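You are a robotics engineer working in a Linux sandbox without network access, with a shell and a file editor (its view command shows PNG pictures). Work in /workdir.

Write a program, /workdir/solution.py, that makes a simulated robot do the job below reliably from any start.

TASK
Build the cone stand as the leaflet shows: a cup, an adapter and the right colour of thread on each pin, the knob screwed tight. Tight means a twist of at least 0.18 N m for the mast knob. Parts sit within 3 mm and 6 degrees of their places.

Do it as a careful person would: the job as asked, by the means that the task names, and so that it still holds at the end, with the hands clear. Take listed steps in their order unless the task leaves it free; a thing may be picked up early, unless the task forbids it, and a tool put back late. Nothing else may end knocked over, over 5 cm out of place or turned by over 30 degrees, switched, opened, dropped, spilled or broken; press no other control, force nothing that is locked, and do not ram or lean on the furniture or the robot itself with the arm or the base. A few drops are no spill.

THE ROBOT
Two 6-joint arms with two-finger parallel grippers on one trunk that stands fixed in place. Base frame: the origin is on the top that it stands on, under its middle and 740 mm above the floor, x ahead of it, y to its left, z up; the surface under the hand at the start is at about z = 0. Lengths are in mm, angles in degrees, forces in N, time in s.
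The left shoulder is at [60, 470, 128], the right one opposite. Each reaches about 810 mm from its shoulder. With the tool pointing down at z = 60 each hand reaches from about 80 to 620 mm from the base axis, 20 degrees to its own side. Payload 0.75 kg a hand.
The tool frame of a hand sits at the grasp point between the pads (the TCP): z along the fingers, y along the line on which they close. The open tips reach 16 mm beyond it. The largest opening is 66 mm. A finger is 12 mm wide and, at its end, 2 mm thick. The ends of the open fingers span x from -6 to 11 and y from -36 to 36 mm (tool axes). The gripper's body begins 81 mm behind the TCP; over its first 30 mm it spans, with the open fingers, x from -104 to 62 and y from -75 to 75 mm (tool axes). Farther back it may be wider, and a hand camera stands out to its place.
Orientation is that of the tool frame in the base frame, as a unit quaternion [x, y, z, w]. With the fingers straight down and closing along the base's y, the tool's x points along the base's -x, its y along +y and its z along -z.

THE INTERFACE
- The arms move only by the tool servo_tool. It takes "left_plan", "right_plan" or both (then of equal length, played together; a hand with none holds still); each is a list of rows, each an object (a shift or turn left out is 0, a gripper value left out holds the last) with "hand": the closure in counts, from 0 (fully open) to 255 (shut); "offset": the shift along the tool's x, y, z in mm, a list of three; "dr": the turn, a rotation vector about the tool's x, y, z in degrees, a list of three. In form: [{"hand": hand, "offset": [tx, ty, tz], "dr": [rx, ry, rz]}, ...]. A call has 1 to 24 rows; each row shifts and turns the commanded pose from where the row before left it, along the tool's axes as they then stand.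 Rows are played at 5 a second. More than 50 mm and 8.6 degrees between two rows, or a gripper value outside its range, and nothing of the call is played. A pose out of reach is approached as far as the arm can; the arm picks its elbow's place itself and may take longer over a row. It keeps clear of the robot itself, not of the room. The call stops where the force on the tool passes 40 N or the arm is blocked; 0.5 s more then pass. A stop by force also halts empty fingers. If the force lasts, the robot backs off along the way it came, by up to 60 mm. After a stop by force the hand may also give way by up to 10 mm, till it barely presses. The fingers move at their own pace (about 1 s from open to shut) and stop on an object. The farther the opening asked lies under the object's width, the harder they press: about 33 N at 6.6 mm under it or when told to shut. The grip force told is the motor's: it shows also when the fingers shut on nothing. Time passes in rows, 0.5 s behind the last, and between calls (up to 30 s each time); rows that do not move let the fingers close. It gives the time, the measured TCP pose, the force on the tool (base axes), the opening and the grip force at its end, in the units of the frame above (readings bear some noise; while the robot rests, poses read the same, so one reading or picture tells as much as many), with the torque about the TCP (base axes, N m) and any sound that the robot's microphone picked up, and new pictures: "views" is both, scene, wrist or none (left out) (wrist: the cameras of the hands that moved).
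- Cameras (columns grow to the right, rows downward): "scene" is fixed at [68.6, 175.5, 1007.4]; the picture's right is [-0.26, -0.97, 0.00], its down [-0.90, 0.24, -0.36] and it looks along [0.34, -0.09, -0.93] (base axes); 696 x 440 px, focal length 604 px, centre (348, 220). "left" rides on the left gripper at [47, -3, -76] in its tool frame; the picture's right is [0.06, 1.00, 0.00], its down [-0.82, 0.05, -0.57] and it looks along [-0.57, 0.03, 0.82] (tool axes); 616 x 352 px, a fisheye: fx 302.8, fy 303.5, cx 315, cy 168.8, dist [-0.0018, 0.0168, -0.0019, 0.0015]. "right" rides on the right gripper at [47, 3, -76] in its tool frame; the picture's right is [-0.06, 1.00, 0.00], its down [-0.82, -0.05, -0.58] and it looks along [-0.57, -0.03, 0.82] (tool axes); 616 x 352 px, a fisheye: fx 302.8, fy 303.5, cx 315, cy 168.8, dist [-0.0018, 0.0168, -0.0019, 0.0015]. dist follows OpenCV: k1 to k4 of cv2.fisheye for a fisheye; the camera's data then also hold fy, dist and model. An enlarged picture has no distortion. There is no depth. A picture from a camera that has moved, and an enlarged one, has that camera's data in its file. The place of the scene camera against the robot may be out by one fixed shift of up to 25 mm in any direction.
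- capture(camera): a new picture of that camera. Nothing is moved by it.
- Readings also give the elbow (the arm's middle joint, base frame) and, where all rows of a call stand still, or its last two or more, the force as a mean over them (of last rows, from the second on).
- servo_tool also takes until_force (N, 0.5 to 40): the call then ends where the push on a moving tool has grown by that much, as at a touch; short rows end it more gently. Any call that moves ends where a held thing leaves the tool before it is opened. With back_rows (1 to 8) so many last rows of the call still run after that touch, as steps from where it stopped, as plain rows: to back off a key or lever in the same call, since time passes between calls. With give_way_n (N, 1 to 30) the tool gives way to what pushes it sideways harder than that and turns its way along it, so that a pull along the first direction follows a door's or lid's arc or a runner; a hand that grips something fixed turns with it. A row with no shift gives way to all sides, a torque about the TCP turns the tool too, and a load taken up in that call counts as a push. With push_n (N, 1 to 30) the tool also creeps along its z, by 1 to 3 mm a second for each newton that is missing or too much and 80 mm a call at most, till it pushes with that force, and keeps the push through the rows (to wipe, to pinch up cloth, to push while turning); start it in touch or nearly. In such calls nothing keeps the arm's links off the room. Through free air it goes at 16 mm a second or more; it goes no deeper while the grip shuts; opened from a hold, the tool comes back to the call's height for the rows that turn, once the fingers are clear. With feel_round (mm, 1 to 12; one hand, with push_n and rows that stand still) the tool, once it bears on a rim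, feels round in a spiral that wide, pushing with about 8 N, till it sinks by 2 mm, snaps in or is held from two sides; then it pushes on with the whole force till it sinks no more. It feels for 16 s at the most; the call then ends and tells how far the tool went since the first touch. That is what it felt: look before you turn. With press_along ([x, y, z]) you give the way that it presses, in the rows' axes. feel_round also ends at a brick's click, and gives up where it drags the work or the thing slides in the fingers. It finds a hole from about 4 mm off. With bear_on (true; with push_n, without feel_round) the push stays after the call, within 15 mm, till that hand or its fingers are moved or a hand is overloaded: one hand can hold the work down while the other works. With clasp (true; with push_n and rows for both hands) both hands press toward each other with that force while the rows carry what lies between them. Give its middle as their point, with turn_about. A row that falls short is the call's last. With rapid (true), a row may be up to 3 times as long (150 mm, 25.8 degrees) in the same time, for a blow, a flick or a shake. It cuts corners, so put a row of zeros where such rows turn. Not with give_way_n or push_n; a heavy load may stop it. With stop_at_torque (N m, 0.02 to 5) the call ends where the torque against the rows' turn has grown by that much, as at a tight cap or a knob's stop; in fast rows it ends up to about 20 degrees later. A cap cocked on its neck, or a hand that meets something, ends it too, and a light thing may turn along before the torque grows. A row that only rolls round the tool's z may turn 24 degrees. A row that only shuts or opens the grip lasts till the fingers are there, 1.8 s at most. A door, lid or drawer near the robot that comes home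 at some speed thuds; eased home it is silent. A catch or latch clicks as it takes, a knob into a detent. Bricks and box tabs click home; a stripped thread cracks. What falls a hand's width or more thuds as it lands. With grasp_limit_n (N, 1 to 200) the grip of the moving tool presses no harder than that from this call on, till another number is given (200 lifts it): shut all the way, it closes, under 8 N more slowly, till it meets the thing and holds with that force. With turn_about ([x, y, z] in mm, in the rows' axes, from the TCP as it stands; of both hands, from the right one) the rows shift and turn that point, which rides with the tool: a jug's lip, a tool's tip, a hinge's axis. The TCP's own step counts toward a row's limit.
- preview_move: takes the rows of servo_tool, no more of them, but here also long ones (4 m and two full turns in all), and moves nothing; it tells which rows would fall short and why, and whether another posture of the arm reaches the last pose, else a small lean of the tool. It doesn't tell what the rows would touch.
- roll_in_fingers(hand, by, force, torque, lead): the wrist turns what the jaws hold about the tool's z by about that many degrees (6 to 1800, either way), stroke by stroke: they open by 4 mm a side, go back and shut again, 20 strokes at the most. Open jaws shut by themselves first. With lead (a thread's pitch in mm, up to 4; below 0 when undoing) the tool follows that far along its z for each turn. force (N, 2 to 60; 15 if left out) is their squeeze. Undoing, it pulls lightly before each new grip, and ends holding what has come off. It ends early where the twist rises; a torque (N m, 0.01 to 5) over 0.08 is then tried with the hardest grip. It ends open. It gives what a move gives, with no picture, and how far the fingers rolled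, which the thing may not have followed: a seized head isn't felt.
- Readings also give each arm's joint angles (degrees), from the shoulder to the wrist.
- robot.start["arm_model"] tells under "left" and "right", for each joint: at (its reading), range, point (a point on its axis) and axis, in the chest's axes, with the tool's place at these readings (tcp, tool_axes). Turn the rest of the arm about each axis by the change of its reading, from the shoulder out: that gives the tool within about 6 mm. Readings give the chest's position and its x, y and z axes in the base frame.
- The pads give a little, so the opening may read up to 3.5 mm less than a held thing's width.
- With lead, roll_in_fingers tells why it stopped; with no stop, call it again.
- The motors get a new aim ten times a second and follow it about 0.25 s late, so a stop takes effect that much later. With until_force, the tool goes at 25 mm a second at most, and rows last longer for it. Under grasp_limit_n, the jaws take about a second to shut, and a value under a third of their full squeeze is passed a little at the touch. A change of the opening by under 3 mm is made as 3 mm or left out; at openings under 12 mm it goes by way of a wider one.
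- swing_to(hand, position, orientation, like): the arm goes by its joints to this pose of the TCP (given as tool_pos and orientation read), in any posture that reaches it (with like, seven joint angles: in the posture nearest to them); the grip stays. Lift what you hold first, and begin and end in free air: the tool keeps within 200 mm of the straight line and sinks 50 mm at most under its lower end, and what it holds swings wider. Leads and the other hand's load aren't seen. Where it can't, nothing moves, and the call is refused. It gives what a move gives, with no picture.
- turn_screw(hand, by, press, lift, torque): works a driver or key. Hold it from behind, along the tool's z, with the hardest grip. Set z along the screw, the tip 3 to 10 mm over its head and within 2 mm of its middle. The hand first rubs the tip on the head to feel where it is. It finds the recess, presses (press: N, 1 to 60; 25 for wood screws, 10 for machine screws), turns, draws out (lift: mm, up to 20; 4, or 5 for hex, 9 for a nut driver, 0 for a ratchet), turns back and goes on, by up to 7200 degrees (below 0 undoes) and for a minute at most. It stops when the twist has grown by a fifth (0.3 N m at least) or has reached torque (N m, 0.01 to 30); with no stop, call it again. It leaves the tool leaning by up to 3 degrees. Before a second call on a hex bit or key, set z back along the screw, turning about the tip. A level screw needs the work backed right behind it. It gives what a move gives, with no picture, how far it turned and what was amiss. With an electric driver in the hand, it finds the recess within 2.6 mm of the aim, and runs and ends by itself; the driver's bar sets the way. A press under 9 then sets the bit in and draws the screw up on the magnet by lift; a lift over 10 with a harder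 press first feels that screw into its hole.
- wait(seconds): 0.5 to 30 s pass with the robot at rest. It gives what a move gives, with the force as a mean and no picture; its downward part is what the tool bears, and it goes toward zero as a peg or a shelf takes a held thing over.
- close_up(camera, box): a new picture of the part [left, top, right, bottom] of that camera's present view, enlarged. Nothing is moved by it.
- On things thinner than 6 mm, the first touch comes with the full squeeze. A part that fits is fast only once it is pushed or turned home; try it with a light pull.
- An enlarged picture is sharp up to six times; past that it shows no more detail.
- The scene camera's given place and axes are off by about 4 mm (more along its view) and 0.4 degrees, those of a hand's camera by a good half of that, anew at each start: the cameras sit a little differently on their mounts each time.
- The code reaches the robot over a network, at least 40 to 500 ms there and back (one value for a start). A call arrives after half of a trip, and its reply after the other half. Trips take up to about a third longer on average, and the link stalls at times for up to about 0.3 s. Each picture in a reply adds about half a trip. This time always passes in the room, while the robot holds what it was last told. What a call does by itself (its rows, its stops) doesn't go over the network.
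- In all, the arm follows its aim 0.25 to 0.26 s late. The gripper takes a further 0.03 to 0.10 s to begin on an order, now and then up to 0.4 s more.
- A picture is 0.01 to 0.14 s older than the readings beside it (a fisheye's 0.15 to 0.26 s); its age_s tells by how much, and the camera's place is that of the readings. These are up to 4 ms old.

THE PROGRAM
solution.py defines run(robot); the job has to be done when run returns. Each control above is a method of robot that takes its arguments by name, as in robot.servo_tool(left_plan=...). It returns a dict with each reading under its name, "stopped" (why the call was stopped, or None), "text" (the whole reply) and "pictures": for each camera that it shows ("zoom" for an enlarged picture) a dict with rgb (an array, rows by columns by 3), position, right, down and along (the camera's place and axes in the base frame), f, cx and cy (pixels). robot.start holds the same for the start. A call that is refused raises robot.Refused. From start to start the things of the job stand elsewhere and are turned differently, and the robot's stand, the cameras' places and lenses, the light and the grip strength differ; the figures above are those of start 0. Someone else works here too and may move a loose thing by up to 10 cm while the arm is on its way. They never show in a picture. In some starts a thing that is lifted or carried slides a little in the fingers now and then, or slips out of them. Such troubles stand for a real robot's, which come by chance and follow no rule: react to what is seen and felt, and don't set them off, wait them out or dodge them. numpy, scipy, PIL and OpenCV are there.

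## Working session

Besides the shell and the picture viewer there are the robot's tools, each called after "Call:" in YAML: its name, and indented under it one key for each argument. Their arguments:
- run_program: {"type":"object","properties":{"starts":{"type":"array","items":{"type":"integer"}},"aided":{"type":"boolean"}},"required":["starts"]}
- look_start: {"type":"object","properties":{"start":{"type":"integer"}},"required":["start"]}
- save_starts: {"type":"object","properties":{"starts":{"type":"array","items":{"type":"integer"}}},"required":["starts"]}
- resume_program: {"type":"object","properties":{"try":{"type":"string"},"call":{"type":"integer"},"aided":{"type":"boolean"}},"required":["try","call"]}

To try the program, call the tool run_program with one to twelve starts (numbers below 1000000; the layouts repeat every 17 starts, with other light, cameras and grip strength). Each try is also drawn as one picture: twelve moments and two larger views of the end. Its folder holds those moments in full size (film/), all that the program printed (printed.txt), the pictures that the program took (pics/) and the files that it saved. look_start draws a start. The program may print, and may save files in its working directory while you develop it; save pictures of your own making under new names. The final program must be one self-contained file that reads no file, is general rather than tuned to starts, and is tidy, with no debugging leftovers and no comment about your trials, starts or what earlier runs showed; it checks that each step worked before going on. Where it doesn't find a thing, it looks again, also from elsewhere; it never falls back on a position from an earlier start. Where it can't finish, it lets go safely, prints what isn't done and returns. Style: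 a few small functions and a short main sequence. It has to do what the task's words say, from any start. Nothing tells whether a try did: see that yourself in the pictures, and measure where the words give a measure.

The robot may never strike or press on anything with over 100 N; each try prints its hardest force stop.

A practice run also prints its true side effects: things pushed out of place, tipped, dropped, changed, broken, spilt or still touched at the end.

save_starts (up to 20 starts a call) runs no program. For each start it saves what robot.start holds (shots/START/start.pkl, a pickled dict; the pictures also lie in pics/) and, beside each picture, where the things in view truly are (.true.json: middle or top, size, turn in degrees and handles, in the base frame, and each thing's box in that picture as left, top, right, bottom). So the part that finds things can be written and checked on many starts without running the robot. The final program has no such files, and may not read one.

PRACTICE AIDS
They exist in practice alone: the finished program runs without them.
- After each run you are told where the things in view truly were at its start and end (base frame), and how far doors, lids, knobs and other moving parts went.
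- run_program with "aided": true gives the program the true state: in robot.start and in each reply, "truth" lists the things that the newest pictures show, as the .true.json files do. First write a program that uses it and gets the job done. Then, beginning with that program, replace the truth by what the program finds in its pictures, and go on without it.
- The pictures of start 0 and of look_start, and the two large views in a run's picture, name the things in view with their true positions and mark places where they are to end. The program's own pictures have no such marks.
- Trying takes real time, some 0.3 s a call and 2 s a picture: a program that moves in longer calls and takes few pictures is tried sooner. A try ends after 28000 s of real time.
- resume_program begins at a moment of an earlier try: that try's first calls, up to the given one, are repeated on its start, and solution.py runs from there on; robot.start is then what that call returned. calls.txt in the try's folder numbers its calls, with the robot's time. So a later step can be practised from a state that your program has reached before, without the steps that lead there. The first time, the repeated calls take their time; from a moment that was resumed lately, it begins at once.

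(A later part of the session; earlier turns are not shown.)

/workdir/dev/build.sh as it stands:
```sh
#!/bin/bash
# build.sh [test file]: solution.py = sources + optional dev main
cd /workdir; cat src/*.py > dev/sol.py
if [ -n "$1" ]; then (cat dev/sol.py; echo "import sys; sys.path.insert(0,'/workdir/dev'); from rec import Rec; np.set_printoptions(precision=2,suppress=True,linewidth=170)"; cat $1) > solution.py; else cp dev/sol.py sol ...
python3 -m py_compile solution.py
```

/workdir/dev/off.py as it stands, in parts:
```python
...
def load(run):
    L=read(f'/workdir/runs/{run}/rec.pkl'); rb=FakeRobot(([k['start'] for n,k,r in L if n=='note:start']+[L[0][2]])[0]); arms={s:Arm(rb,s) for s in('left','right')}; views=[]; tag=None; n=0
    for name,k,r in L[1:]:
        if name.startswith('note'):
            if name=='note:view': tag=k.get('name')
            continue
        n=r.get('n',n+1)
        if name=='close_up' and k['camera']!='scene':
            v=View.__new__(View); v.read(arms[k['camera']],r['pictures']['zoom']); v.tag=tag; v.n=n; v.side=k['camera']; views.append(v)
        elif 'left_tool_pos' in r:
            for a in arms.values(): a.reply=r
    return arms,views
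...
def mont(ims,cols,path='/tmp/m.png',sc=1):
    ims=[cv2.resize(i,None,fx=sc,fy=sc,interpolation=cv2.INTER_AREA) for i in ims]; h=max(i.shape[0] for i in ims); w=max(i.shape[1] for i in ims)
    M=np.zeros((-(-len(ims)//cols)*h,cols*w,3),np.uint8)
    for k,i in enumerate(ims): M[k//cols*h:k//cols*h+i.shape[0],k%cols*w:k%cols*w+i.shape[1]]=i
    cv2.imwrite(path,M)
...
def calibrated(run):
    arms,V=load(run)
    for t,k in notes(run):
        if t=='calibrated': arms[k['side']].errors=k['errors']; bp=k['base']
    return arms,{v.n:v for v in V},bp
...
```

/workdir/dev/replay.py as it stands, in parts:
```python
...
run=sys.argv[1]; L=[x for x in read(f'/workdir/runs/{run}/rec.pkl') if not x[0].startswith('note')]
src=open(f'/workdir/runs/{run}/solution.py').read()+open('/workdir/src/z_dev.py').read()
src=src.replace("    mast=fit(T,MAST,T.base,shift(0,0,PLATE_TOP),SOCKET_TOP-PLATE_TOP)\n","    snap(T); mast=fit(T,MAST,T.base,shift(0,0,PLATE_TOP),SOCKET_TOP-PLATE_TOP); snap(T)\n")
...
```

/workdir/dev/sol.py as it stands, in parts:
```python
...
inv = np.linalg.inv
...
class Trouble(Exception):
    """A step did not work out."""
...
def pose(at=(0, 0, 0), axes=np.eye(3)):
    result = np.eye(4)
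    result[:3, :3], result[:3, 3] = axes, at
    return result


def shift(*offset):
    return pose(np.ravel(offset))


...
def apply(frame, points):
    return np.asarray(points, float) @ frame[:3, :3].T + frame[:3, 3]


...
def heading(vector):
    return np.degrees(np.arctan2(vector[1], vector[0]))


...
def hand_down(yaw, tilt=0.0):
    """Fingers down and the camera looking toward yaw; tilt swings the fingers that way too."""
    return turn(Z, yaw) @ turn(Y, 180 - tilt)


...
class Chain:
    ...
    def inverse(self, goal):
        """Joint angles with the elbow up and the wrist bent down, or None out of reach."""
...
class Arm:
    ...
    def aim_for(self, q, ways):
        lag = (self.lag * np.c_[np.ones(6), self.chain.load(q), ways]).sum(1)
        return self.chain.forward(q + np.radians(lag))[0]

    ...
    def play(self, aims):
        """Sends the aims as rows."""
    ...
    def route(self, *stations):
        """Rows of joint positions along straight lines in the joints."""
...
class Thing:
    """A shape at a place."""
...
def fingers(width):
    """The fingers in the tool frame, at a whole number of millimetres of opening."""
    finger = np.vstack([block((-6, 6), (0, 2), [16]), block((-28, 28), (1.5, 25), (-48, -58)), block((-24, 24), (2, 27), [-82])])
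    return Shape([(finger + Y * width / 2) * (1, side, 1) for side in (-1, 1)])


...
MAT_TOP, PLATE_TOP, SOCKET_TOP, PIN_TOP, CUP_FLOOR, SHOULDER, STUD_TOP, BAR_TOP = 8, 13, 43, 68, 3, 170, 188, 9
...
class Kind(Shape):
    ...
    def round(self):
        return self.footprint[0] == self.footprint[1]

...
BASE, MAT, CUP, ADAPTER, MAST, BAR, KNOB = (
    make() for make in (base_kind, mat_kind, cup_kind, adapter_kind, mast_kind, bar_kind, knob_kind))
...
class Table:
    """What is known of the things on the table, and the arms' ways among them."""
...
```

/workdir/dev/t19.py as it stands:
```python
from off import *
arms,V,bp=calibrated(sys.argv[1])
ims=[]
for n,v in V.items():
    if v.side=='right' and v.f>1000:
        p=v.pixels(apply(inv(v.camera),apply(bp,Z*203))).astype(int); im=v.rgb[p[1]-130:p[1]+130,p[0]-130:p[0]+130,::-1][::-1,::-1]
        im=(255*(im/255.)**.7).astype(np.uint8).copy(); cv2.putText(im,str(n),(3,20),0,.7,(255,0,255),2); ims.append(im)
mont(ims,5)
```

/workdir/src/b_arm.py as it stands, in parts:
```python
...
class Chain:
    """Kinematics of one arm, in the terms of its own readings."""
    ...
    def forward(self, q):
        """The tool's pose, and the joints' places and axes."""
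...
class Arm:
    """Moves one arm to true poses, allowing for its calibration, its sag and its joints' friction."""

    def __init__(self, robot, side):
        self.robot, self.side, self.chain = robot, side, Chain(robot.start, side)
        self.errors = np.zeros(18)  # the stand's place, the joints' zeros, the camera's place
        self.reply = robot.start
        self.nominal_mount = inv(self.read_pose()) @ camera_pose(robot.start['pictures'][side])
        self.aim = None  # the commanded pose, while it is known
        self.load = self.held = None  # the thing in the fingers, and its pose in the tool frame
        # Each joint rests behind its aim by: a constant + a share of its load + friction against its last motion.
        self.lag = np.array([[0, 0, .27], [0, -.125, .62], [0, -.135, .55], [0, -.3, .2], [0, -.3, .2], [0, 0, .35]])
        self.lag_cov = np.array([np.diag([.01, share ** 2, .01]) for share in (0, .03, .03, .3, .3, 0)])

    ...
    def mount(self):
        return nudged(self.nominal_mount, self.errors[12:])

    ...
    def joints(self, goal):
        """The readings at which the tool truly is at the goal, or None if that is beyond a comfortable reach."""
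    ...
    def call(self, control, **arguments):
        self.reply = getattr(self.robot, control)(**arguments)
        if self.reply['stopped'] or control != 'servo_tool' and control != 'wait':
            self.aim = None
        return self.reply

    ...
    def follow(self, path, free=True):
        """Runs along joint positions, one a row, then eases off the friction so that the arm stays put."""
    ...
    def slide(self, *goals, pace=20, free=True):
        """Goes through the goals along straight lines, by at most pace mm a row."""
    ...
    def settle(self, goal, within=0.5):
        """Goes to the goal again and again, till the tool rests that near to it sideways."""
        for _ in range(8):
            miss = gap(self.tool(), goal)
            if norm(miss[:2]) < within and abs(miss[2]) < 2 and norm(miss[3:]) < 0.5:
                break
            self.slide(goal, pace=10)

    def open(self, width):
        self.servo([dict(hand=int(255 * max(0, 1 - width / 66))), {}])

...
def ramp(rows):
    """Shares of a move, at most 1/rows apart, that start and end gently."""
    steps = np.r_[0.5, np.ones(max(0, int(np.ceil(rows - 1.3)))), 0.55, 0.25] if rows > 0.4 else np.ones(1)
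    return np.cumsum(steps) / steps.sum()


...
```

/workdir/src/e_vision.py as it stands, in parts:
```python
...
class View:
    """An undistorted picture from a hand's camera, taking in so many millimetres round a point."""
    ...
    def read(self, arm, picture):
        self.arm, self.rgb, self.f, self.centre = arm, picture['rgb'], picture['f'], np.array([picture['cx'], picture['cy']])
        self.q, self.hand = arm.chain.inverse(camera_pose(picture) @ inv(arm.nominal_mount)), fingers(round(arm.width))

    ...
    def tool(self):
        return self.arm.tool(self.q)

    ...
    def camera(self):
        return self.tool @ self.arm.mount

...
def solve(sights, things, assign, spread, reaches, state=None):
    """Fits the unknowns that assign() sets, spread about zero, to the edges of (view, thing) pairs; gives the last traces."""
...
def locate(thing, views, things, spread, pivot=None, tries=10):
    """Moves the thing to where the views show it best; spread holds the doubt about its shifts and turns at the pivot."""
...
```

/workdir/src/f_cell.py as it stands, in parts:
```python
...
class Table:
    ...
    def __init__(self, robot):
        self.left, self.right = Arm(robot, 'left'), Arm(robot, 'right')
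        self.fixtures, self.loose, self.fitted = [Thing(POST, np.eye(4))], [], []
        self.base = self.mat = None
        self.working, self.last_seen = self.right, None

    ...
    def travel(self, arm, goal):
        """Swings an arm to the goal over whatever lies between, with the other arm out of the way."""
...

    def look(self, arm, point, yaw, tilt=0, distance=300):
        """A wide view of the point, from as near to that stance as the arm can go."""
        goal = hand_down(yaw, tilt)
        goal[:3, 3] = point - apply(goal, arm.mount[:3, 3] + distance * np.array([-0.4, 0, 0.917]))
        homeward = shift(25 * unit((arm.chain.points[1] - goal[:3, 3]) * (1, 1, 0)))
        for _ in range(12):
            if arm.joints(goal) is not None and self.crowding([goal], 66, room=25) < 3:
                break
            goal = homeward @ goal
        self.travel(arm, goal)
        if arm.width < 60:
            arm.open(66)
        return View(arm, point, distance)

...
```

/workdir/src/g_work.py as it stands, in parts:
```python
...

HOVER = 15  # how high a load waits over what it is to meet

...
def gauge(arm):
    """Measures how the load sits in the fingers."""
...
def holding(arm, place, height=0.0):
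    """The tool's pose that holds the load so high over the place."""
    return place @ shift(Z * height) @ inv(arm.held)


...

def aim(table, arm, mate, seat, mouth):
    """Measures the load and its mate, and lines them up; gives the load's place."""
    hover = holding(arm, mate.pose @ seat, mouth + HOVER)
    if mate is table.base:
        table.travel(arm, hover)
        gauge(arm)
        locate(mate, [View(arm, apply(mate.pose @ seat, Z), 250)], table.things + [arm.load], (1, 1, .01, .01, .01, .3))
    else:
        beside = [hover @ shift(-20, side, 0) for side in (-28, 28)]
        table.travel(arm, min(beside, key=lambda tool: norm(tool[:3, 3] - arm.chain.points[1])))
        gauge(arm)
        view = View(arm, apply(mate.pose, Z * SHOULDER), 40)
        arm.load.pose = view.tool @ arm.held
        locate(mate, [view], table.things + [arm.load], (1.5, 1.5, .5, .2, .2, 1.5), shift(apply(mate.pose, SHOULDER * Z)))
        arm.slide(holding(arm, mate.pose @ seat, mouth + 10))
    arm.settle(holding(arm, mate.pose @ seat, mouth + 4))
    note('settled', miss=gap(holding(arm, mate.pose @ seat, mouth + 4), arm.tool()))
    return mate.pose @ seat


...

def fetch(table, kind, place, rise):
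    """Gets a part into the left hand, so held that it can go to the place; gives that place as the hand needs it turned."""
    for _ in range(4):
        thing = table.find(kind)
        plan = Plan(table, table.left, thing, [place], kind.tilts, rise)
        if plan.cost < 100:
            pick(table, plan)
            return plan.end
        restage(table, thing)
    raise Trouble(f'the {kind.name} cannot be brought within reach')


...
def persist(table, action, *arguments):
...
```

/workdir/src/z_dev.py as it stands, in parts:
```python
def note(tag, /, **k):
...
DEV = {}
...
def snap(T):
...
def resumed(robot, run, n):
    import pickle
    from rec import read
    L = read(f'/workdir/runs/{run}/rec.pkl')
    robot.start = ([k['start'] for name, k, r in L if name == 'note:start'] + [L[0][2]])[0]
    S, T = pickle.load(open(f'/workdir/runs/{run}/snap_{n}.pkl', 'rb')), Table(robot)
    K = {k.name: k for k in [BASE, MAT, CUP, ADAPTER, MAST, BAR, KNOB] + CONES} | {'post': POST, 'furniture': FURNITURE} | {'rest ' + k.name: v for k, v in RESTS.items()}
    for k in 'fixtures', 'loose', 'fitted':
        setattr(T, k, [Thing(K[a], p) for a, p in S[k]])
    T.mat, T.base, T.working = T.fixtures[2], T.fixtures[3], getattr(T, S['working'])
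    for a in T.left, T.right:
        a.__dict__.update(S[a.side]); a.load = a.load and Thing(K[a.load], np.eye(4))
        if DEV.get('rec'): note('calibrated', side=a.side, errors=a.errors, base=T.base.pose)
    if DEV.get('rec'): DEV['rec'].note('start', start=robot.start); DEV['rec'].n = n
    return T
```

View /tmp/m.png

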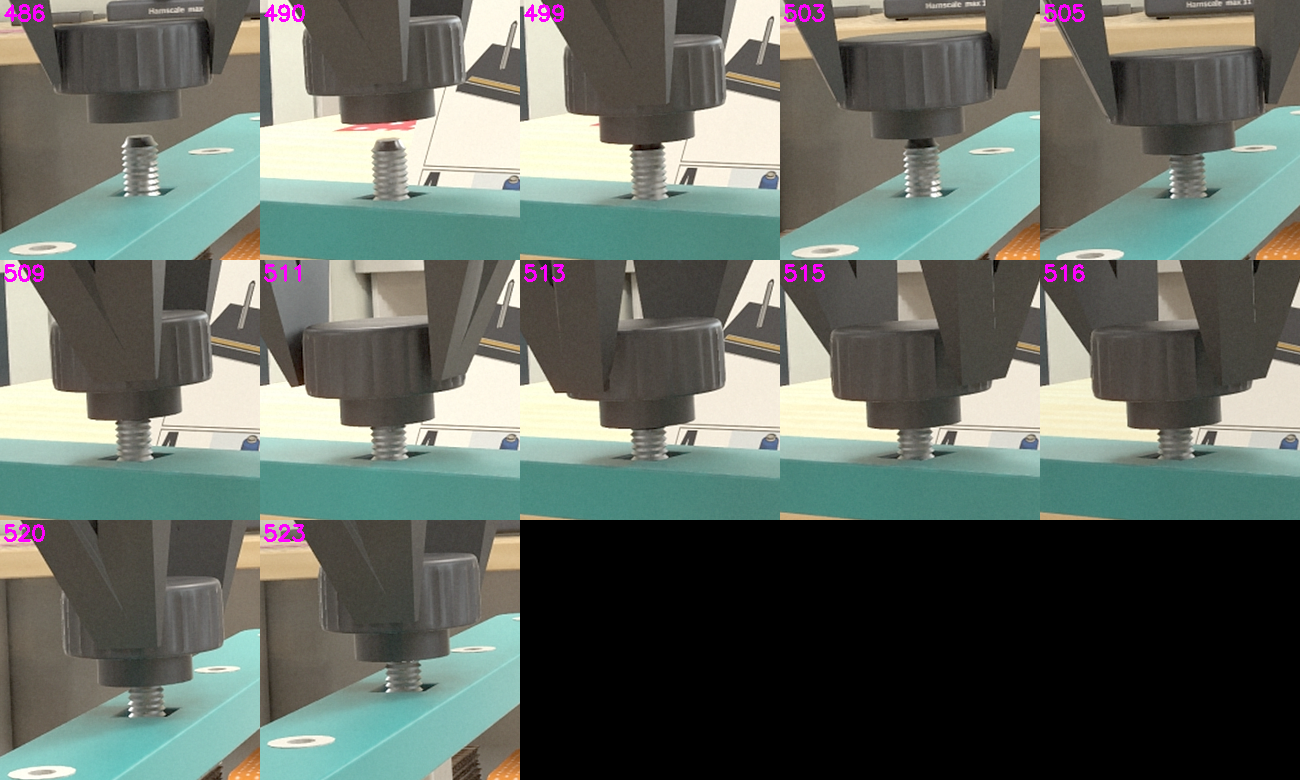

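```bash
cd /workdir && python3 - <<'E'
def sub(path,*pairs):
    s=open(path).read()
    for a,b in pairs:
        assert s.count(a)==1,(path,a,s.count(a))
        s=s.replace(a,b)
    open(path,'w').write(s)
open('dev/ed.py','w').write('''def sub(path,*pairs):
    path='/workdir/src/'+path; s=open(path).read()
    for a,b in pairs:
        assert s.count(a)==1,(path,a,s.count(a))
        s=s.replace(a,b)
    open(path,'w').write(s)
def cut(path,start,end,new):
    path='/workdir/src/'+path; s=open(path).read(); i=s.index(start); j=s.index(end,i) if end else len(s)
    open(path,'w').write(s[:i]+new+s[j:])
''')
import sys; sys.path.insert(0,'dev'); from ed import *
sub('b_arm.py',
("def __init__(self, robot, side):\n        self.robot, self.side, self.chain = robot, side, Chain(robot.start, side)","def __init__(self, robot, side, reply):\n        self.robot, self.side, self.chain = robot, side, Chain(robot.start, side)"),
("        self.reply = robot.start\n","        self.reply = reply  # the robot's last reply, shared by the arms\n"),
("""        self.reply = getattr(self.robot, control)(**arguments)
""","""        reply = getattr(self.robot, control)(**arguments)
        self.reply.clear()
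        self.reply.update(reply)
"""),
("""    def open(self, width):""","""    def steps_to(self, point, target):
        \"\"\"The turns of the shoulder and of the wrist that bring a point of the tool frame to the target.\"\"\"
        (_, points, axes), here, steps = self.chain.forward(self.q), apply(self.tool(), point), np.zeros(6)
        steps[[1, 3, 4]] = np.linalg.solve(np.cross(axes, here - points)[[1, 3, 4]].T, target - here)
        return steps

    def trim(self, point, target):
        \"\"\"Bends the wrist, which moves finest, till the shoulder alone will bring the point to the target.\"\"\"
        extra = np.zeros(6)
        for _ in range(8):
            steps = self.steps_to(point, target) * (0, 0, 0, 1, 1, 0)
            note('trim', steps=np.degrees(steps[3:5]), extra=np.degrees(extra[3:5]), q=np.degrees(self.q))
            steps *= abs(steps) > np.radians(0.05)
            if not steps.any():
                break
            extra *= extra * steps > 0
            self.follow([self.q + steps + extra])
            extra += self.steps_to(point, target) * (steps != 0) * 0.7

    def dip(self, point, target):
        \"\"\"Lowers the point to the target's height by the shoulder alone, so that no other joint's friction sways it.\"\"\"
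        start, steps = self.q, self.steps_to(point, target) * (0, 1, 0, 0, 0, 0)
        self.follow([start + steps * share for share in ramp(np.degrees(steps[1]) / 0.25)], free=False)

    def open(self, width):"""))
sub('e_vision.py',
("        self.q, self.hand =","        self.fix = np.eye(4)  # corrects the camera's pose, where a thing in the picture tells it better\n        self.q, self.hand ="),
("        return self.arm.tool(self.q)","        return self.fix @ self.arm.tool(self.q)"))
sub('f_cell.py',
("        self.left, self.right = Arm(robot, 'left'), Arm(robot, 'right')","        reply = dict(robot.start)\n        self.left, self.right = Arm(robot, 'left', reply), Arm(robot, 'right', reply)"),
("""    def look(self, arm, point, yaw, tilt=0, distance=300):
        \"\"\"A wide view of the point, from as near to that stance as the arm can go.\"\"\"""","""    def look(self, arm, point, yaw, tilt=0, distance=300, radius=None):
        \"\"\"A view of the point, a wide one unless told otherwise, from as near to that stance as the arm can go.\"\"\""""),
("return View(arm, point, distance)","return View(arm, point, radius or distance)"))
cut('g_work.py','def aim(table','def fetch(','''def witness(table, load, mast):
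    """Measures the left hand's load against the mast's head, from two sides with the right hand's camera."""
    head, views, table.working = apply(mast.pose, Z * STUD_TOP), [], table.right
    things = [thing for thing in table.things if thing is not mast] + [load, Thing(fingers(load.shape.width), table.left.tool())]
    for yaw in sorted((50, 115), key=lambda yaw: abs(yaw - heading(table.right.tool()[:, 2]))):
        view, seen = table.look(table.right, head, yaw, 46, 260, min(load.shape.radius, 50) + 15), Thing(MAST, mast.pose)
        if locate(seen, [view], things, (2, 2, .7, .1, .1, 2), shift(head)) < 0.4:
            raise Trouble('the mast is not where it was')
        view.fix = shift(head - apply(seen.pose, Z * STUD_TOP))
        views.append(view)
    return locate(load, views, things + [mast], (1.5, 1.5, 1.5, 1.5, 1.5, 0.5), shift(load.pose[:3, 3]))


def aim(table, arm, mate, place):
    """Measures the hovering load and its mate."""
    gauge(arm)
    if mate is table.base:
        locate(mate, [View(arm, place[:3, 3], 250)], table.things + [arm.load], (1, 1, .01, .01, .01, .3))
    elif witness(table, arm.load, mate) > 0.4:
        arm.held = inv(arm.tool()) @ arm.load.pose


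def height(arm, place):
    """How high the load is over its place."""
    return (inv(place) @ arm.tool() @ arm.held)[2, 3]


def enter(arm, place, mouth):
    """Lines the load up with the mouth, which it meets at that height over its place, and tells whether it went in."""
    arm.settle(holding(arm, place, mouth + HOVER - 3), 1.0)
    arm.slide(holding(arm, place, mouth + 4), pace=6)
    arm.trim(arm.held[:3, 3], apply(place, Z * mouth))
    note('trimmed', at=(inv(place) @ arm.tool() @ arm.held)[:3, 3], q=np.degrees(arm.q))
    arm.dip(arm.held[:3, 3], apply(place, Z * (mouth - 5)))
    note('dipped', at=(inv(place) @ arm.tool() @ arm.held)[:3, 3] - Z * mouth, q=np.degrees(arm.q), force=arm.reply[arm.side + '_contact_force'])
    return height(arm, place) < mouth - 1.8


def lower(arm, place):
    """Lowers the load to its place and tells whether it got there."""
    arm.slide(holding(arm, place, -1), pace=10, free=False)
    note('lowered', at=(inv(place) @ arm.tool() @ arm.held)[:3, 3], force=arm.reply[arm.side + '_contact_force'])
    return height(arm, place) < 3


def insert(table, arm, mate, seat, mouth):
    """Brings the load over its pin, socket, spigot or stud, and puts it on as far as it goes without turning."""
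    table.travel(arm, holding(arm, mate.pose @ seat, mouth + HOVER))
    for attempt in range(4):
        aim(table, arm, mate, mate.pose @ seat)
        place = mate.pose @ seat
        if enter(arm, place, mouth) and (arm.load.shape is KNOB or lower(arm, place)):
            return place
        arm.slide(holding(arm, place, mouth + HOVER), pace=12, free=False)
    raise Trouble(f'the {arm.load.shape.name} does not go home')


''')
sub('g_work.py',("HOVER = 15","HOVER = 18"))
sub('z_dev.py',("a.__dict__.update(S[a.side]);","r = S[a.side].pop('reply'); a.__dict__.update(S[a.side]); a.side == S['working'] and a.reply.update(r);"))
E
sed -i 's/arms={s:Arm(rb,s) for s/arms={s:Arm(rb,s,dict(rb.start)) for s/' dev/off.py
cat > dev/x5.py <<'E'
def run(robot):
    robot=DEV['rec']=Rec(robot); T=resumed(robot,'012_start0',384); mast=T.fitted[-1]
    mast.pose=T.base.pose@shift(0,0,PLATE_TOP)
    bar=persist(T,fit,BAR,mast,shift(0,0,SHOULDER),6.75)
    snap(T)
    arm=T.left; seat=shift(0,0,SHOULDER+BAR_TOP); mouth=STUD_TOP-SHOULDER-BAR_TOP
    place=persist(T,lambda T: insert(T,arm,mast,inv(mast.pose)@fetch(T,KNOB,mast.pose@seat,mouth+HOVER),mouth))
    snap(T)
    View(T.right,apply(place,Z*10),30)
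    for i in range(4):
        r=arm.call('roll_in_fingers',hand='left',by=1800,force=15,torque=0.25,lead=1.0)
        note('rolled',at=(inv(place)@arm.tool()@arm.held)[:3,3],w=arm.width,t=r['text'].split('chest axes')[1][50:],Tq=r['left_ft_torque'])
        View(T.right,apply(place,Z*10),30)
        if r['stopped']: break
    arm.slide(shift(40*Z)@arm.tool()); View(T.right,apply(place,Z*10),30)
E
dev/build.sh dev/x5.py && cd dev && python3 - <<'E'
from off import *
arms,V,bp=calibrated('012_start0'); R=arms['right']
for y in 150,100,50:
  for yaw in 50,115:
    goal=hand_down(yaw,46); goal[:3,3]=np.array([380,y,209])-apply(goal,R.mount[:3,3]+260*np.array([-.4,0,.917])); q=R.joints(goal); print(y,yaw,goal[:3,3],None if q is None else np.degrees(q), R.chain.forward(q)[1][[2,4]].round())
print(np.degrees(R.chain.low),np.degrees(R.chain.high))
E
```

```text
150 50 [285.34  27.54 281.63] [ 71.85   8.75  80.45 -21.27  49.45  29.46] [[  93. -371.  416.]
 [ 186.  -86.  420.]]Traceback (most recent call last):
  File "<stdin>", line 5, in <module>
  File "/workdir/dev/sol.py", line 88, in forward
    for point, axis, angle in zip(self.points, self.axes, q - self.at):
                                                          ~~^~~~~~~~~
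TypeError: unsupported operand type(s) for -: 'NoneType' and 'float'
```

```bash
cd /workdir/dev && python3 - <<'E'
from off import *
arms,V,bp=calibrated('012_start0'); R=arms['right']
print(np.degrees(R.chain.low),np.degrees(R.chain.high))
for y in 150,50:
 for tilt in 46,55:
  for yaw in 35,45,100,105,110,115,120:
    goal=hand_down(yaw,tilt); goal[:3,3]=np.array([380,y,209])-apply(goal,R.mount[:3,3]+260*np.array([-.4,0,.917])); q=R.chain.inverse(goal); print(y,tilt,yaw,goal[:3,3].round(),None if q is None else np.degrees(q).round(), R.joints(goal) is not None)
E
```

```text
[-175. -104.    2. -175. -105. -175.] [175.  70. 178. 175. 126. 175.]
150 46 35 [257.  56. 282.] [ 80.  19.  66. -35.  64.  52.] True
150 46 45 [275.  36. 282.] [ 74.  12.  76. -26.  53.  38.] True
150 46 100 [413.  -1. 282.] [ 41.  32.  45.  39.  78. -59.] True
150 46 105 [426.   2. 282.] [ 40.  41.  28.  41.  88. -58.] True
150 46 110 [439.   7. 282.] None False
150 46 115 [451.  12. 282.] None False
150 46 120 [463.  19. 282.] None False
150 55 35 [249.  51. 257.] [ 83.  14.  82. -50.  52.  68.] True
150 55 45 [268.  30. 257.] [ 76.   8.  91. -43.  39.  55.] True
150 55 100 [415. -11. 257.] [ 38.  26.  64.  52.  67. -73.] True
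150 55 105 [428.  -7. 257.] [ 37.  33.  53.  52.  75. -74.] True
150 55 110 [442.  -2. 257.] [ 36.  42.  36.  52.  84. -72.] True
150 55 115 [455.   4. 257.] None False
150 55 120 [467.  11. 257.] None False
50 46 35 [257. -44. 282.] [ 77.  -1.  93. -35.  56.  53.] True
50 46 45 [275. -64. 282.] [ 70.  -6.  99. -24.  47.  35.] True
50 46 100 [ 413. -101.  282.] [ 31.  16.  70.  43.  78. -72.] True
50 46 105 [426. -98. 282.] [ 30.  22.  61.  44.  84. -74.] True
50 46 110 [439. -93. 282.] [ 29.  29.  50.  45.  91. -75.] True
50 46 115 [451. -88. 282.] [ 29.  38.  34.  47. 100. -74.] True
50 46 120 [463. -81. 282.] None False
50 55 35 [249. -49. 257.] [ 80.  -4. 106. -53.  47.  72.] True
50 55 45 [268. -70. 257.] [ 72. -10. 112. -42.  34.  53.] True
50 55 100 [ 415. -111.  257.] [ 27.  15.  82.  55.  72. -85.] True
50 55 105 [ 428. -107.  257.] [ 27.  20.  73.  55.  79. -86.] True
50 55 110 [ 442. -102.  257.] [ 26.  27.  63.  55.  85. -86.] True
50 55 115 [455. -96. 257.] [ 26.  34.  51.  55.  92. -85.] True
50 55 120 [467. -89. 257.] [ 26.  45.  32.  56. 101. -81.] True
```

```bash
cd /workdir && sed -i 's/sorted((50, 115), key/sorted((40, 100), key/; s/head, yaw, 46, 260/head, yaw, 50, 260/' src/g_work.py && dev/build.sh dev/x5.py
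```

```text
(no output)
```

Call:
resume_program:
  try: "012_start0"
  call: 384

```text
start 0: the program ran to its end; ended at 1027 s after 95 calls; force stops 0; side effects: none; picture: runs/019_start0/film.png
truly, at the start (base frame, mm): cone stand base middle [377.0, 150.0, 42.0], turned -90.0 degrees; spool cup middle [487.0, 355.0, 14.0], turned 90.0 degrees; cone adapter middle [322.0, 360.0, 26.0], turned 90.0 degrees; red embroidery cone middle [495.0, -225.0, 17.0], turned 168.0 degrees; spool cup middle [405.0, 355.0, 14.0], turned 90.0 degrees; cone adapter middle [254.0, 360.0, 26.0], turned 90.0 degrees; yellow embroidery cone middle [434.0, -40.0, 41.0], turned -78.0 degrees; spool cup middle [487.0, 435.0, 14.0], turned 90.0 degrees; cone adapter middle [322.0, 430.0, 26.0], turned 90.0 degrees; green embroidery cone middle [369.0, -119.0, 41.0], turned -89.0 degrees; spool cup middle [405.0, 435.0, 14.0], turned 90.0 degrees; cone adapter middle [254.0, 430.0, 26.0], turned 90.0 degrees; blue embroidery cone middle [367.0, -55.0, 41.0], turned 90.0 degrees; square mast middle [267.0, 146.0, 24.0], turned 127.0 degrees; thread guide bar middle [487.0, 150.0, 23.0], turned -90.0 degrees; mast knob middle [297.0, -79.0, 16.0], turned 25.0 degrees
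truly, at the end (base frame, mm): cone stand base middle [377.0, 150.0, 42.0], turned -90.0 degrees; spool cup middle [378.0, 202.0, 27.0], turned 1.0 degrees; red embroidery cone middle [378.0, 263.0, 57.0], turned -86.0 degrees; spool cup middle [378.0, 264.0, 27.0], turned 9.0 degrees; yellow embroidery cone middle [379.0, 201.0, 57.0], turned -31.0 degrees; spool cup middle [378.0, 98.0, 27.0], turned -30.0 degrees; green embroidery cone middle [379.0, 97.0, 57.0], turned -61.0 degrees; spool cup middle [377.0, 36.0, 27.0], turned -45.0 degrees; blue embroidery cone middle [378.0, 35.0, 57.0], turned 86.0 degrees; square mast middle [377.0, 150.0, 115.0], turned -1.0 degrees; thread guide bar middle [377.0, 150.0, 196.0], turned -85.0 degrees; mast knob middle [377.0, 150.0, 211.0], turned 96.0 degrees; cone stand parts board middle [372.0, 150.0, 9.0], turned -90.0 degrees; cone stand leaflet middle [642.0, 150.0, 133.0], turned -90.0 degrees
```

```bash
cd /workdir; cat runs/019_start0/log.txt | cut -c1-260 | tail -n +3 ; cd dev; sed -i 's/^mont(ims,5)/mont(ims,6)/; s/p\[1\]-130:p\[1\]+130,p\[0\]-130:p\[0\]+130/max(0,p[1]-120):p[1]+120,max(0,p[0]-120):p[0]+120/; s/v.f>1000/v.f>800/' t19.py; python3 t19.py 019_start0
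```

```text
384 snap fitted=13
384 plan kind=bar side=left cost=4.97 grasp=[ -0.    0.   12.5   0.  180.    0. ] start=[492.39 157.96  18.61  -0.72   0.77 -89.28] end=[381.37 156.29 191.    -0.     0.   -89.61]
389   fit sight bar score=0.95 tries=2 moved=[-0.03 -0.16  0.15  0.22 -0.11 -0.  ]
394 shut miss=[-0.43  0.7  -0.92  0.27  0.24  0.05] width=21.20 force=32.40
395 snap fitted=13
397   fit gauge bar score=0.84 tries=2 moved=[ 0.3  -0.65  0.52 -0.32 -0.13 -0.07]
401   fit witness mast score=0.85 tries=2 moved=[ 1.17  1.45  0.48 -0.03 -0.03  0.61]
403   fit witness mast score=0.78 tries=10 moved=[ 1.93  0.35  0.15  0.   -0.03 -1.1 ]
403   fit witness bar score=0.89 tries=2 moved=[-1.51  0.48  0.54 -0.26 -0.37 -0.16]
406 trim steps=[0.18 0.35] extra=[0. 0.] q=[ 43.85  19.55  66.08   2.85  95.99 -43.46]
407 trim steps=[-0.08  0.07] extra=[-0.06  0.05] q=[ 43.81  19.61  66.01   3.2   96.35 -43.45]
408 trim steps=[0.19 0.06] extra=[0.07 0.09] q=[ 43.84  19.59  66.04   2.85  96.34 -43.45]
409 trim steps=[-0.11 -0.2 ] extra=[-0.01 -0.05] q=[ 43.87  19.56  66.06   3.08  96.57 -43.39]
410 trim steps=[ 0.13 -0.08] extra=[ 0.09 -0.11] q=[ 43.87  19.57  66.05   2.85  96.45 -43.42]
411 trim steps=[0.11 0.02] extra=[ 0.16 -0.09] q=[ 43.88  19.56  66.07   2.85  96.34 -43.41]
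412 trim steps=[0.11 0.02] extra=[0.24 0.  ] q=[ 43.88  19.56  66.07   2.85  96.34 -43.41]
413 trim steps=[-0.34  0.03] extra=[0. 0.] q=[ 43.87  19.56  66.03   3.31  96.37 -43.37]
414 trimmed at=[-0.78 -0.04 10.09] q=[ 43.81  19.44  66.23   2.96  96.18 -43.48]
415 dipped at=[ 0.04  0.79 -4.04] q=[ 43.86  20.47  66.1    2.85  96.31 -43.45] force=[-1.5  2.3 -1.6]
416 lowered at=[0.64 0.29 0.17] force=[ 2.  -0.7  4. ]
420   fit sight bar score=0.91 tries=2 moved=[1.76 0.19 1.04 0.9  0.4  0.23]
420 fitted kind=bar miss=[ 2.06 -0.45  1.21  0.54  0.29  0.14]
420 snap fitted=14
420 plan kind=knob side=right cost=5.07 grasp=[ -0.   0.  20.   0. 180.   0.] start=[305.6 -74.    8.    0.    0.   30. ] end=[170.   0.   0.   0.   0.  75.]
424   fit sight knob score=0.84 tries=2 moved=[-0.08  1.15 -0.82 -0.41 -0.74  0.09]
430 shut miss=[ 0.41 -0.8  -0.51 -0.03  0.23 -0.15] width=24.40 force=18.00
433   fit gauge knob score=0.74 tries=10 moved=[ 0.4   1.41  0.51  0.22  0.36 -0.01]
439   fit sight knob score=0.81 tries=2 moved=[ 0.62 -0.04 -0.05 -0.29 -0.32  0.01]
439 plan kind=knob side=left cost=6.77 grasp=[ -0.   0.  20.   0. 180.   0.] start=[170.06   0.33  -0.93  -0.09  -0.48 -44.98] end=[381.37 156.29 200.    -0.     0.   -89.61]
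443   fit sight knob score=0.84 tries=2 moved=[ 1.55 -1.22  0.74  0.19 -0.43  0.04]
448 shut miss=[-0.25  0.29 -0.54  0.11  0.23  0.16] width=25.00 force=17.70
451   fit gauge knob score=0.74 tries=10 moved=[ 1.39 -0.58 -0.62 -0.14 -0.33  0.02]
454   fit witness mast score=0.76 tries=10 moved=[-0.24  0.37 -0.34 -0.01 -0.01  0.3 ]
457   fit witness mast score=0.57 tries=10 moved=[ 1.57 -0.65 -0.39  0.   -0.   -0.23]
457   fit witness knob score=0.60 tries=10 moved=[-1.38  0.87  1.5  -0.46 -0.08 -0.  ]
462 trim steps=[-0.02  0.17] extra=[0. 0.] q=[ 44.49  19.76  62.56   2.07  98.94 -42.85]
463 trim steps=[-0.03  0.24] extra=[0.   0.17] q=[ 44.44  19.83  62.46   2.18  98.97 -42.88]
464 trim steps=[ 0.09 -0.22] extra=[0.   0.02] q=[ 44.44  19.82  62.4    2.07  99.5  -42.89]
465 trim steps=[ 0.04 -0.09] extra=[ 0.03 -0.07] q=[ 44.41  19.82  62.37   2.19  99.41 -42.91]
466 trim steps=[ 0.06 -0.06] extra=[ 0.   -0.11] q=[ 44.4   19.75  62.46   2.19  99.28 -43.  ]
467 trim steps=[-0.05  0.05] extra=[-0.04 -0.07] q=[ 44.45  19.75  62.48   2.19  99.15 -42.95]
468 trim steps=[-0.05  0.1 ] extra=[-0.07  0.07] q=[ 44.45  19.79  62.4    2.19  99.18 -42.95]
469 trim steps=[0.18 0.06] extra=[0.06 0.11] q=[ 44.4   19.76  62.47   2.07  99.15 -42.94]
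470 trimmed at=[-0.48 -0.81 12.78] q=[ 44.4   19.76  62.42   2.3   99.31 -42.98]
471 dipped at=[ 0.56  0.01 -2.31] q=[ 44.42  20.5   62.46   2.31  99.21 -42.9 ] force=[-0.8  0.6  0.6]
471 snap fitted=14
473 rolled at=[-1.05  7.62  0.2 ] w=38.80 t=0]]
fingers rolled: 831.0
strokes: 7 Tq=[0.04 0.03 0.02]
475   [roll_in_fingers stopped: the twist at the wrist rose to the torque asked for]
475 rolled at=[ -2.02   2.54 -17.56] w=66.00 t=0]]
fingers rolled: 201.0
strokes: 4
stopped: the twist at the wrist rose to the torque asked for Tq=[0.06 0.   0.01]Traceback (most recent call last):
  File "/workdir/dev/t19.py", line 7, in <module>
    im=(255*(im/255.)**.7).astype(np.uint8).copy(); cv2.putText(im,str(n),(3,20),0,.7,(255,0,255),2); ims.append(im)
                                                    ~~~~~~~~~~~^^^^^^^^^^^^^^^^^^^^^^^^^^^^^^^^^^^^^
cv2.error: OpenCV(4.12.0) :-1: error: (-5:Bad argument) in function 'putText'
> Overload resolution failed:
>  - Layout of the output array img is incompatible with cv::Mat
>  - Expected Ptr<cv::UMat> for argument 'img'
```

View /tmp/m.png

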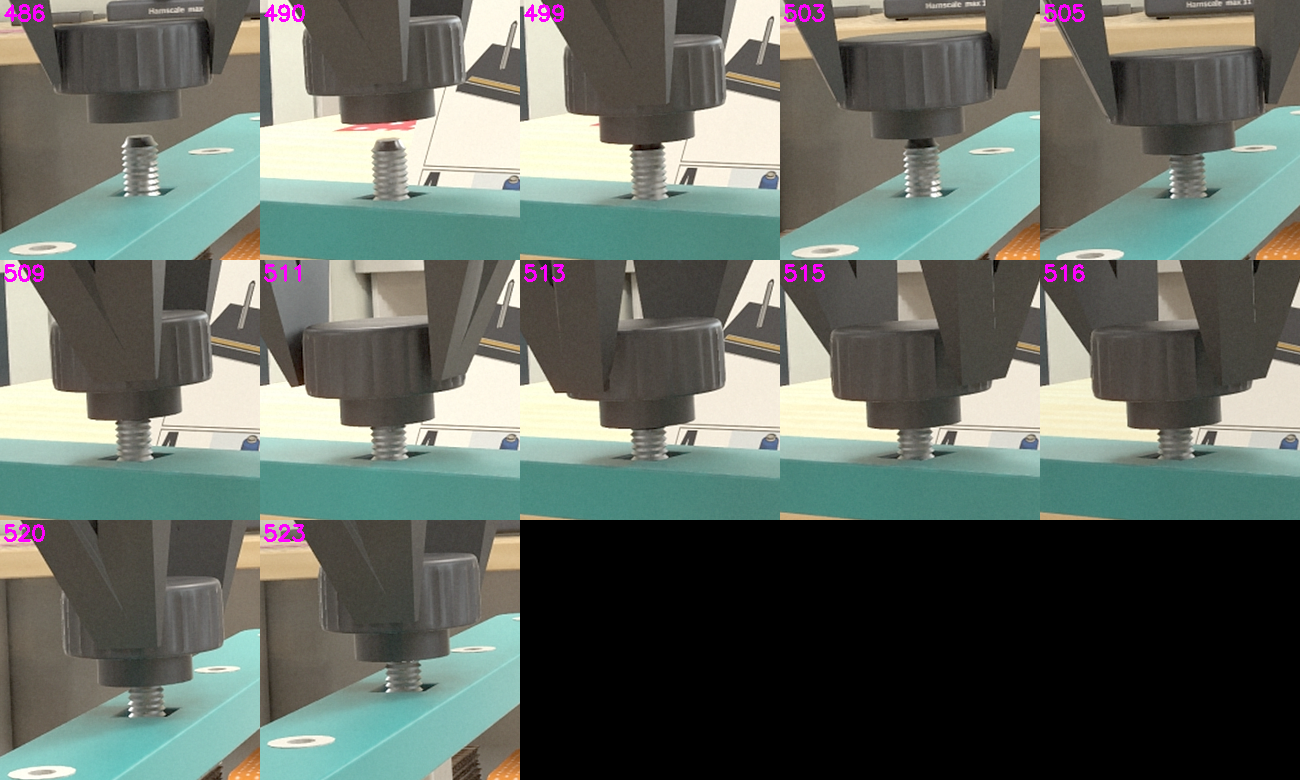

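```bash
cd /workdir/dev; cat > t19.py <<'E'
from off import *
arms,V,bp=calibrated(sys.argv[1])
ims=[]
for n,v in V.items():
    if v.side=='right' and v.f>800 and (n in map(int,sys.argv[2:]) or not sys.argv[2:]):
        im=np.ascontiguousarray(cv2.resize(v.rgb[::-1,::-1,::-1],(440,440),interpolation=cv2.INTER_AREA)); cv2.putText(im,str(n),(3,20),0,.7,(255,0,255),2); ims.append(im)
mont(ims,4,sc=.85)
E
python3 t19.py 019_start0 401 403 454 457 472 474 476 479; cat > t17.py <<'E'
from off import *
L=read(f'/workdir/runs/{sys.argv[1]}/rec.pkl')
for n,k,r in L:
    if r and 'left_tool_pos' in r and int(sys.argv[2])<=r.get('n',0)<=int(sys.argv[3]): print(r['n'],n,r['time'],{a[5:]:b for a,b in r.items() if a in('left_tool_pos','left_contact_force','left_grip_width','left_joint angles')},r.get('heard'))
E
python3 t17.py 019_start0 470 479
```

```text
470 servo_tool 891.2 {'tool_pos': [375.3, 150.0, 231.7], 'contact_force': [0.1, 0.3, 0.0], 'grip_width': 24.8, 'joint angles': [44.4, 19.7, 0.0, 62.4, 2.3, 99.4, -42.9]} None
471 servo_tool 893.8 {'tool_pos': [376.3, 148.8, 225.6], 'contact_force': [-0.8, 0.6, 0.6], 'grip_width': 24.8, 'joint angles': [44.4, 20.5, 0.0, 62.5, 2.3, 99.3, -42.9]} None
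473 roll_in_fingers 953.4 {'tool_pos': [380.0, 150.2, 219.1], 'contact_force': [0.3, 0.1, 0.5], 'grip_width': 38.8, 'joint angles': [44.1, 21.3, 0.0, 62.4, 1.9, 99.3, -150.9]} None
475 roll_in_fingers 1024.3 {'tool_pos': [378.7, 150.2, 201.2], 'contact_force': [0.1, -1.1, 0.9], 'grip_width': 66.0, 'joint angles': [44.3, 21.7, 0.0, 65.4, 1.7, 97.1, -59.1]} None
477 swing_to 1025.3 {'tool_pos': [379.0, 149.8, 201.2], 'contact_force': [1.0, -1.3, -0.1], 'grip_width': 66.0, 'joint angles': [44.3, 21.7, 0.0, 65.4, 1.8, 96.9, -59.1]} None
478 servo_tool 1027.3 {'tool_pos': [378.4, 150.5, 241.2], 'contact_force': [-0.8, 0.6, -0.8], 'grip_width': 66.0, 'joint angles': [44.3, 22.8, 0.0, 55.9, 1.8, 105.4, -59.3]} None
```

View /tmp/m.png

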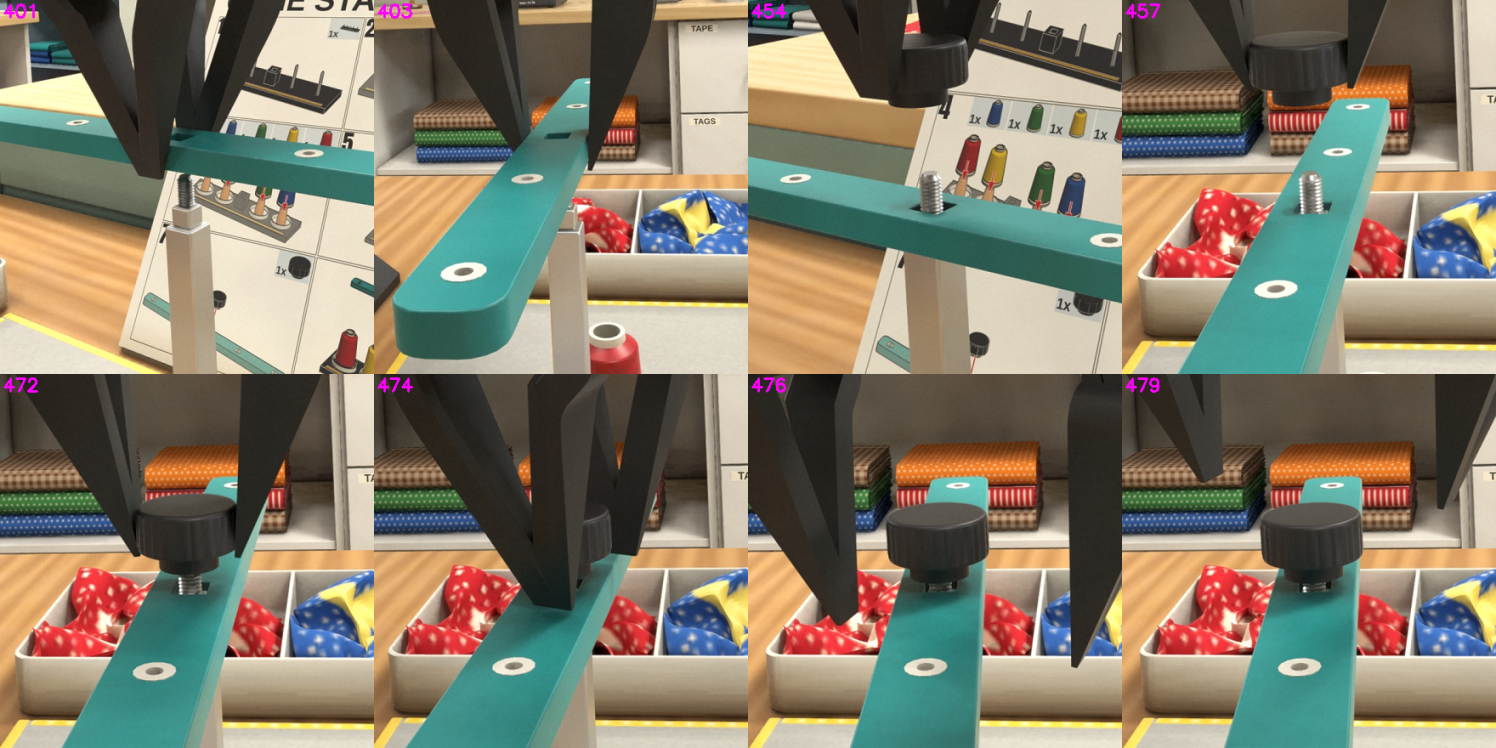

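```bash
cd /workdir && cat > dev/x7.py <<'E'
def run(robot):
    robot=DEV['rec']=Rec(robot); T=Table(robot); arm=T.left; rng=np.random.default_rng(1); P=np.array([0,0,20.])
    home=shift(377,150,330)@hand_down(-90)
    arm.follow(arm.route(arm.q,arm.joints(home)))
    for share,ease,rows in (0.5,1,3),(1,1,3),(0.5,0,2),(0,0,2):
        for k in range(6):
            arm.slide(shift(0,0,15)@home); arm.slide(home,pace=6)
            target=apply(arm.tool(),P)+np.r_[rng.normal(size=2)*.8,-3]
            goal=arm.q; log=[]; ways=np.zeros(6)
            for it in range(6):
                steps=arm.steps_to(P,target)*(0,0,0,1,1,0); log.append(np.degrees(steps[3:5]))
                steps*=abs(steps)>np.radians(.04)
                if not steps.any(): break
                goal=goal+steps
                ways=np.sign(steps) if ease else np.where(steps!=0,np.sign(steps),ways)
                arm.play([arm.aim_for(goal,share*ways)]*rows+[arm.aim_for(goal,0*ways)]*ease)
            arm.call('wait',seconds=1); log.append(np.degrees(arm.steps_to(P,target)[3:5]))
            note('t',v=(share,ease),j4=np.array(log)[:,0],j5=np.array(log)[:,1])
E
dev/build.sh dev/x7.py
```

```text
(no output)
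```

Call:
run_program:
  starts: [0]

```text
start 0: the program crashed; ended at 0 s after 0 calls; force stops 0; side effects: none; picture: runs/020_start0/film.png
truly, at the start (base frame, mm): cone stand base middle [377.0, 150.0, 42.0], turned -90.0 degrees; spool cup middle [487.0, 355.0, 14.0], turned 90.0 degrees; cone adapter middle [322.0, 360.0, 26.0], turned 90.0 degrees; red embroidery cone middle [495.0, -225.0, 17.0], turned 168.0 degrees; spool cup middle [405.0, 355.0, 14.0], turned 90.0 degrees; cone adapter middle [254.0, 360.0, 26.0], turned 90.0 degrees; yellow embroidery cone middle [434.0, -40.0, 41.0], turned -78.0 degrees; spool cup middle [487.0, 435.0, 14.0], turned 90.0 degrees; cone adapter middle [322.0, 430.0, 26.0], turned 90.0 degrees; green embroidery cone middle [369.0, -119.0, 41.0], turned -89.0 degrees; spool cup middle [405.0, 435.0, 14.0], turned 90.0 degrees; cone adapter middle [254.0, 430.0, 26.0], turned 90.0 degrees; blue embroidery cone middle [367.0, -55.0, 41.0], turned 90.0 degrees; square mast middle [267.0, 146.0, 24.0], turned 127.0 degrees; thread guide bar middle [487.0, 150.0, 23.0], turned -90.0 degrees; mast knob middle [297.0, -79.0, 16.0], turned 25.0 degrees
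truly, at the end (base frame, mm): cone stand base middle [377.0, 150.0, 42.0], turned -90.0 degrees; spool cup middle [487.0, 355.0, 14.0], turned 90.0 degrees; cone adapter middle [322.0, 360.0, 26.0], turned 90.0 degrees; red embroidery cone middle [495.0, -225.0, 17.0], turned 168.0 degrees; spool cup middle [405.0, 355.0, 14.0], turned 90.0 degrees; cone adapter middle [254.0, 360.0, 26.0], turned 90.0 degrees; yellow embroidery cone middle [434.0, -40.0, 41.0], turned -78.0 degrees; spool cup middle [487.0, 435.0, 14.0], turned 90.0 degrees; cone adapter middle [322.0, 430.0, 26.0], turned 90.0 degrees; green embroidery cone middle [369.0, -119.0, 41.0], turned -89.0 degrees; spool cup middle [405.0, 435.0, 14.0], turned 90.0 degrees; cone adapter middle [254.0, 430.0, 26.0], turned 90.0 degrees; blue embroidery cone middle [367.0, -55.0, 41.0], turned 90.0 degrees; square mast middle [267.0, 146.0, 24.0], turned 127.0 degrees; thread guide bar middle [487.0, 150.0, 23.0], turned -90.0 degrees; mast knob middle [297.0, -79.0, 16.0], turned 25.0 degrees
Traceback (most recent call last):
  File "solution.py", line 1132, in run
    arm.follow(arm.route(arm.q,arm.joints(home)))
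               ~~~~~~~~~^^^^^^^^^^^^^^^^^^^^^^^^
  File "solution.py", line 232, in route
    fine = [self.chain.forward(q)[0] for q in np.linspace(start, end, 9)]
                                              ~~~~~~~~~~~^^^^^^^^^^^^^^^
TypeError: unsupported operand type(s) for -: 'NoneType' and 'float'
```

```bash
cd /workdir; cat runs/020_start0/log.txt | cut -c1-200
```

```text
cat: runs/020_start0/log.txt: No such file or directory
```

```bash
cd /workdir && sed -i 's/shift(377,150,330)/shift(377,150,228)/' dev/x7.py && dev/build.sh dev/x7.py
```

```text
(no output)
```

Call:
run_program:
  starts: [0]
  aided: true

```text
start 0: the program ran to its end; ended at 311 s after 216 calls; force stops 0; side effects: none; picture: runs/021_start0/film.png
truly, at the start (base frame, mm): cone stand base middle [377.0, 150.0, 42.0], turned -90.0 degrees; spool cup middle [487.0, 355.0, 14.0], turned 90.0 degrees; cone adapter middle [322.0, 360.0, 26.0], turned 90.0 degrees; red embroidery cone middle [495.0, -225.0, 17.0], turned 168.0 degrees; spool cup middle [405.0, 355.0, 14.0], turned 90.0 degrees; cone adapter middle [254.0, 360.0, 26.0], turned 90.0 degrees; yellow embroidery cone middle [434.0, -40.0, 41.0], turned -78.0 degrees; spool cup middle [487.0, 435.0, 14.0], turned 90.0 degrees; cone adapter middle [322.0, 430.0, 26.0], turned 90.0 degrees; green embroidery cone middle [369.0, -119.0, 41.0], turned -89.0 degrees; spool cup middle [405.0, 435.0, 14.0], turned 90.0 degrees; cone adapter middle [254.0, 430.0, 26.0], turned 90.0 degrees; blue embroidery cone middle [367.0, -55.0, 41.0], turned 90.0 degrees; square mast middle [267.0, 146.0, 24.0], turned 127.0 degrees; thread guide bar middle [487.0, 150.0, 23.0], turned -90.0 degrees; mast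 knob middle [297.0, -79.0, 16.0], turned 25.0 degrees
truly, at the end (base frame, mm): cone stand base middle [377.0, 150.0, 42.0], turned -90.0 degrees; spool cup middle [487.0, 355.0, 14.0], turned 90.0 degrees; cone adapter middle [322.0, 360.0, 26.0], turned 90.0 degrees; red embroidery cone middle [495.0, -225.0, 17.0], turned 168.0 degrees; spool cup middle [405.0, 355.0, 14.0], turned 90.0 degrees; cone adapter middle [254.0, 360.0, 26.0], turned 90.0 degrees; yellow embroidery cone middle [434.0, -40.0, 41.0], turned -78.0 degrees; spool cup middle [487.0, 435.0, 14.0], turned 90.0 degrees; cone adapter middle [322.0, 430.0, 26.0], turned 90.0 degrees; green embroidery cone middle [369.0, -119.0, 41.0], turned -89.0 degrees; spool cup middle [405.0, 435.0, 14.0], turned 90.0 degrees; cone adapter middle [254.0, 430.0, 26.0], turned 90.0 degrees; blue embroidery cone middle [367.0, -55.0, 41.0], turned 90.0 degrees; square mast middle [267.0, 146.0, 24.0], turned 127.0 degrees; thread guide bar middle [487.0, 150.0, 23.0], turned -90.0 degrees; mast knob middle [297.0, -79.0, 16.0], turned 25.0 degrees
```

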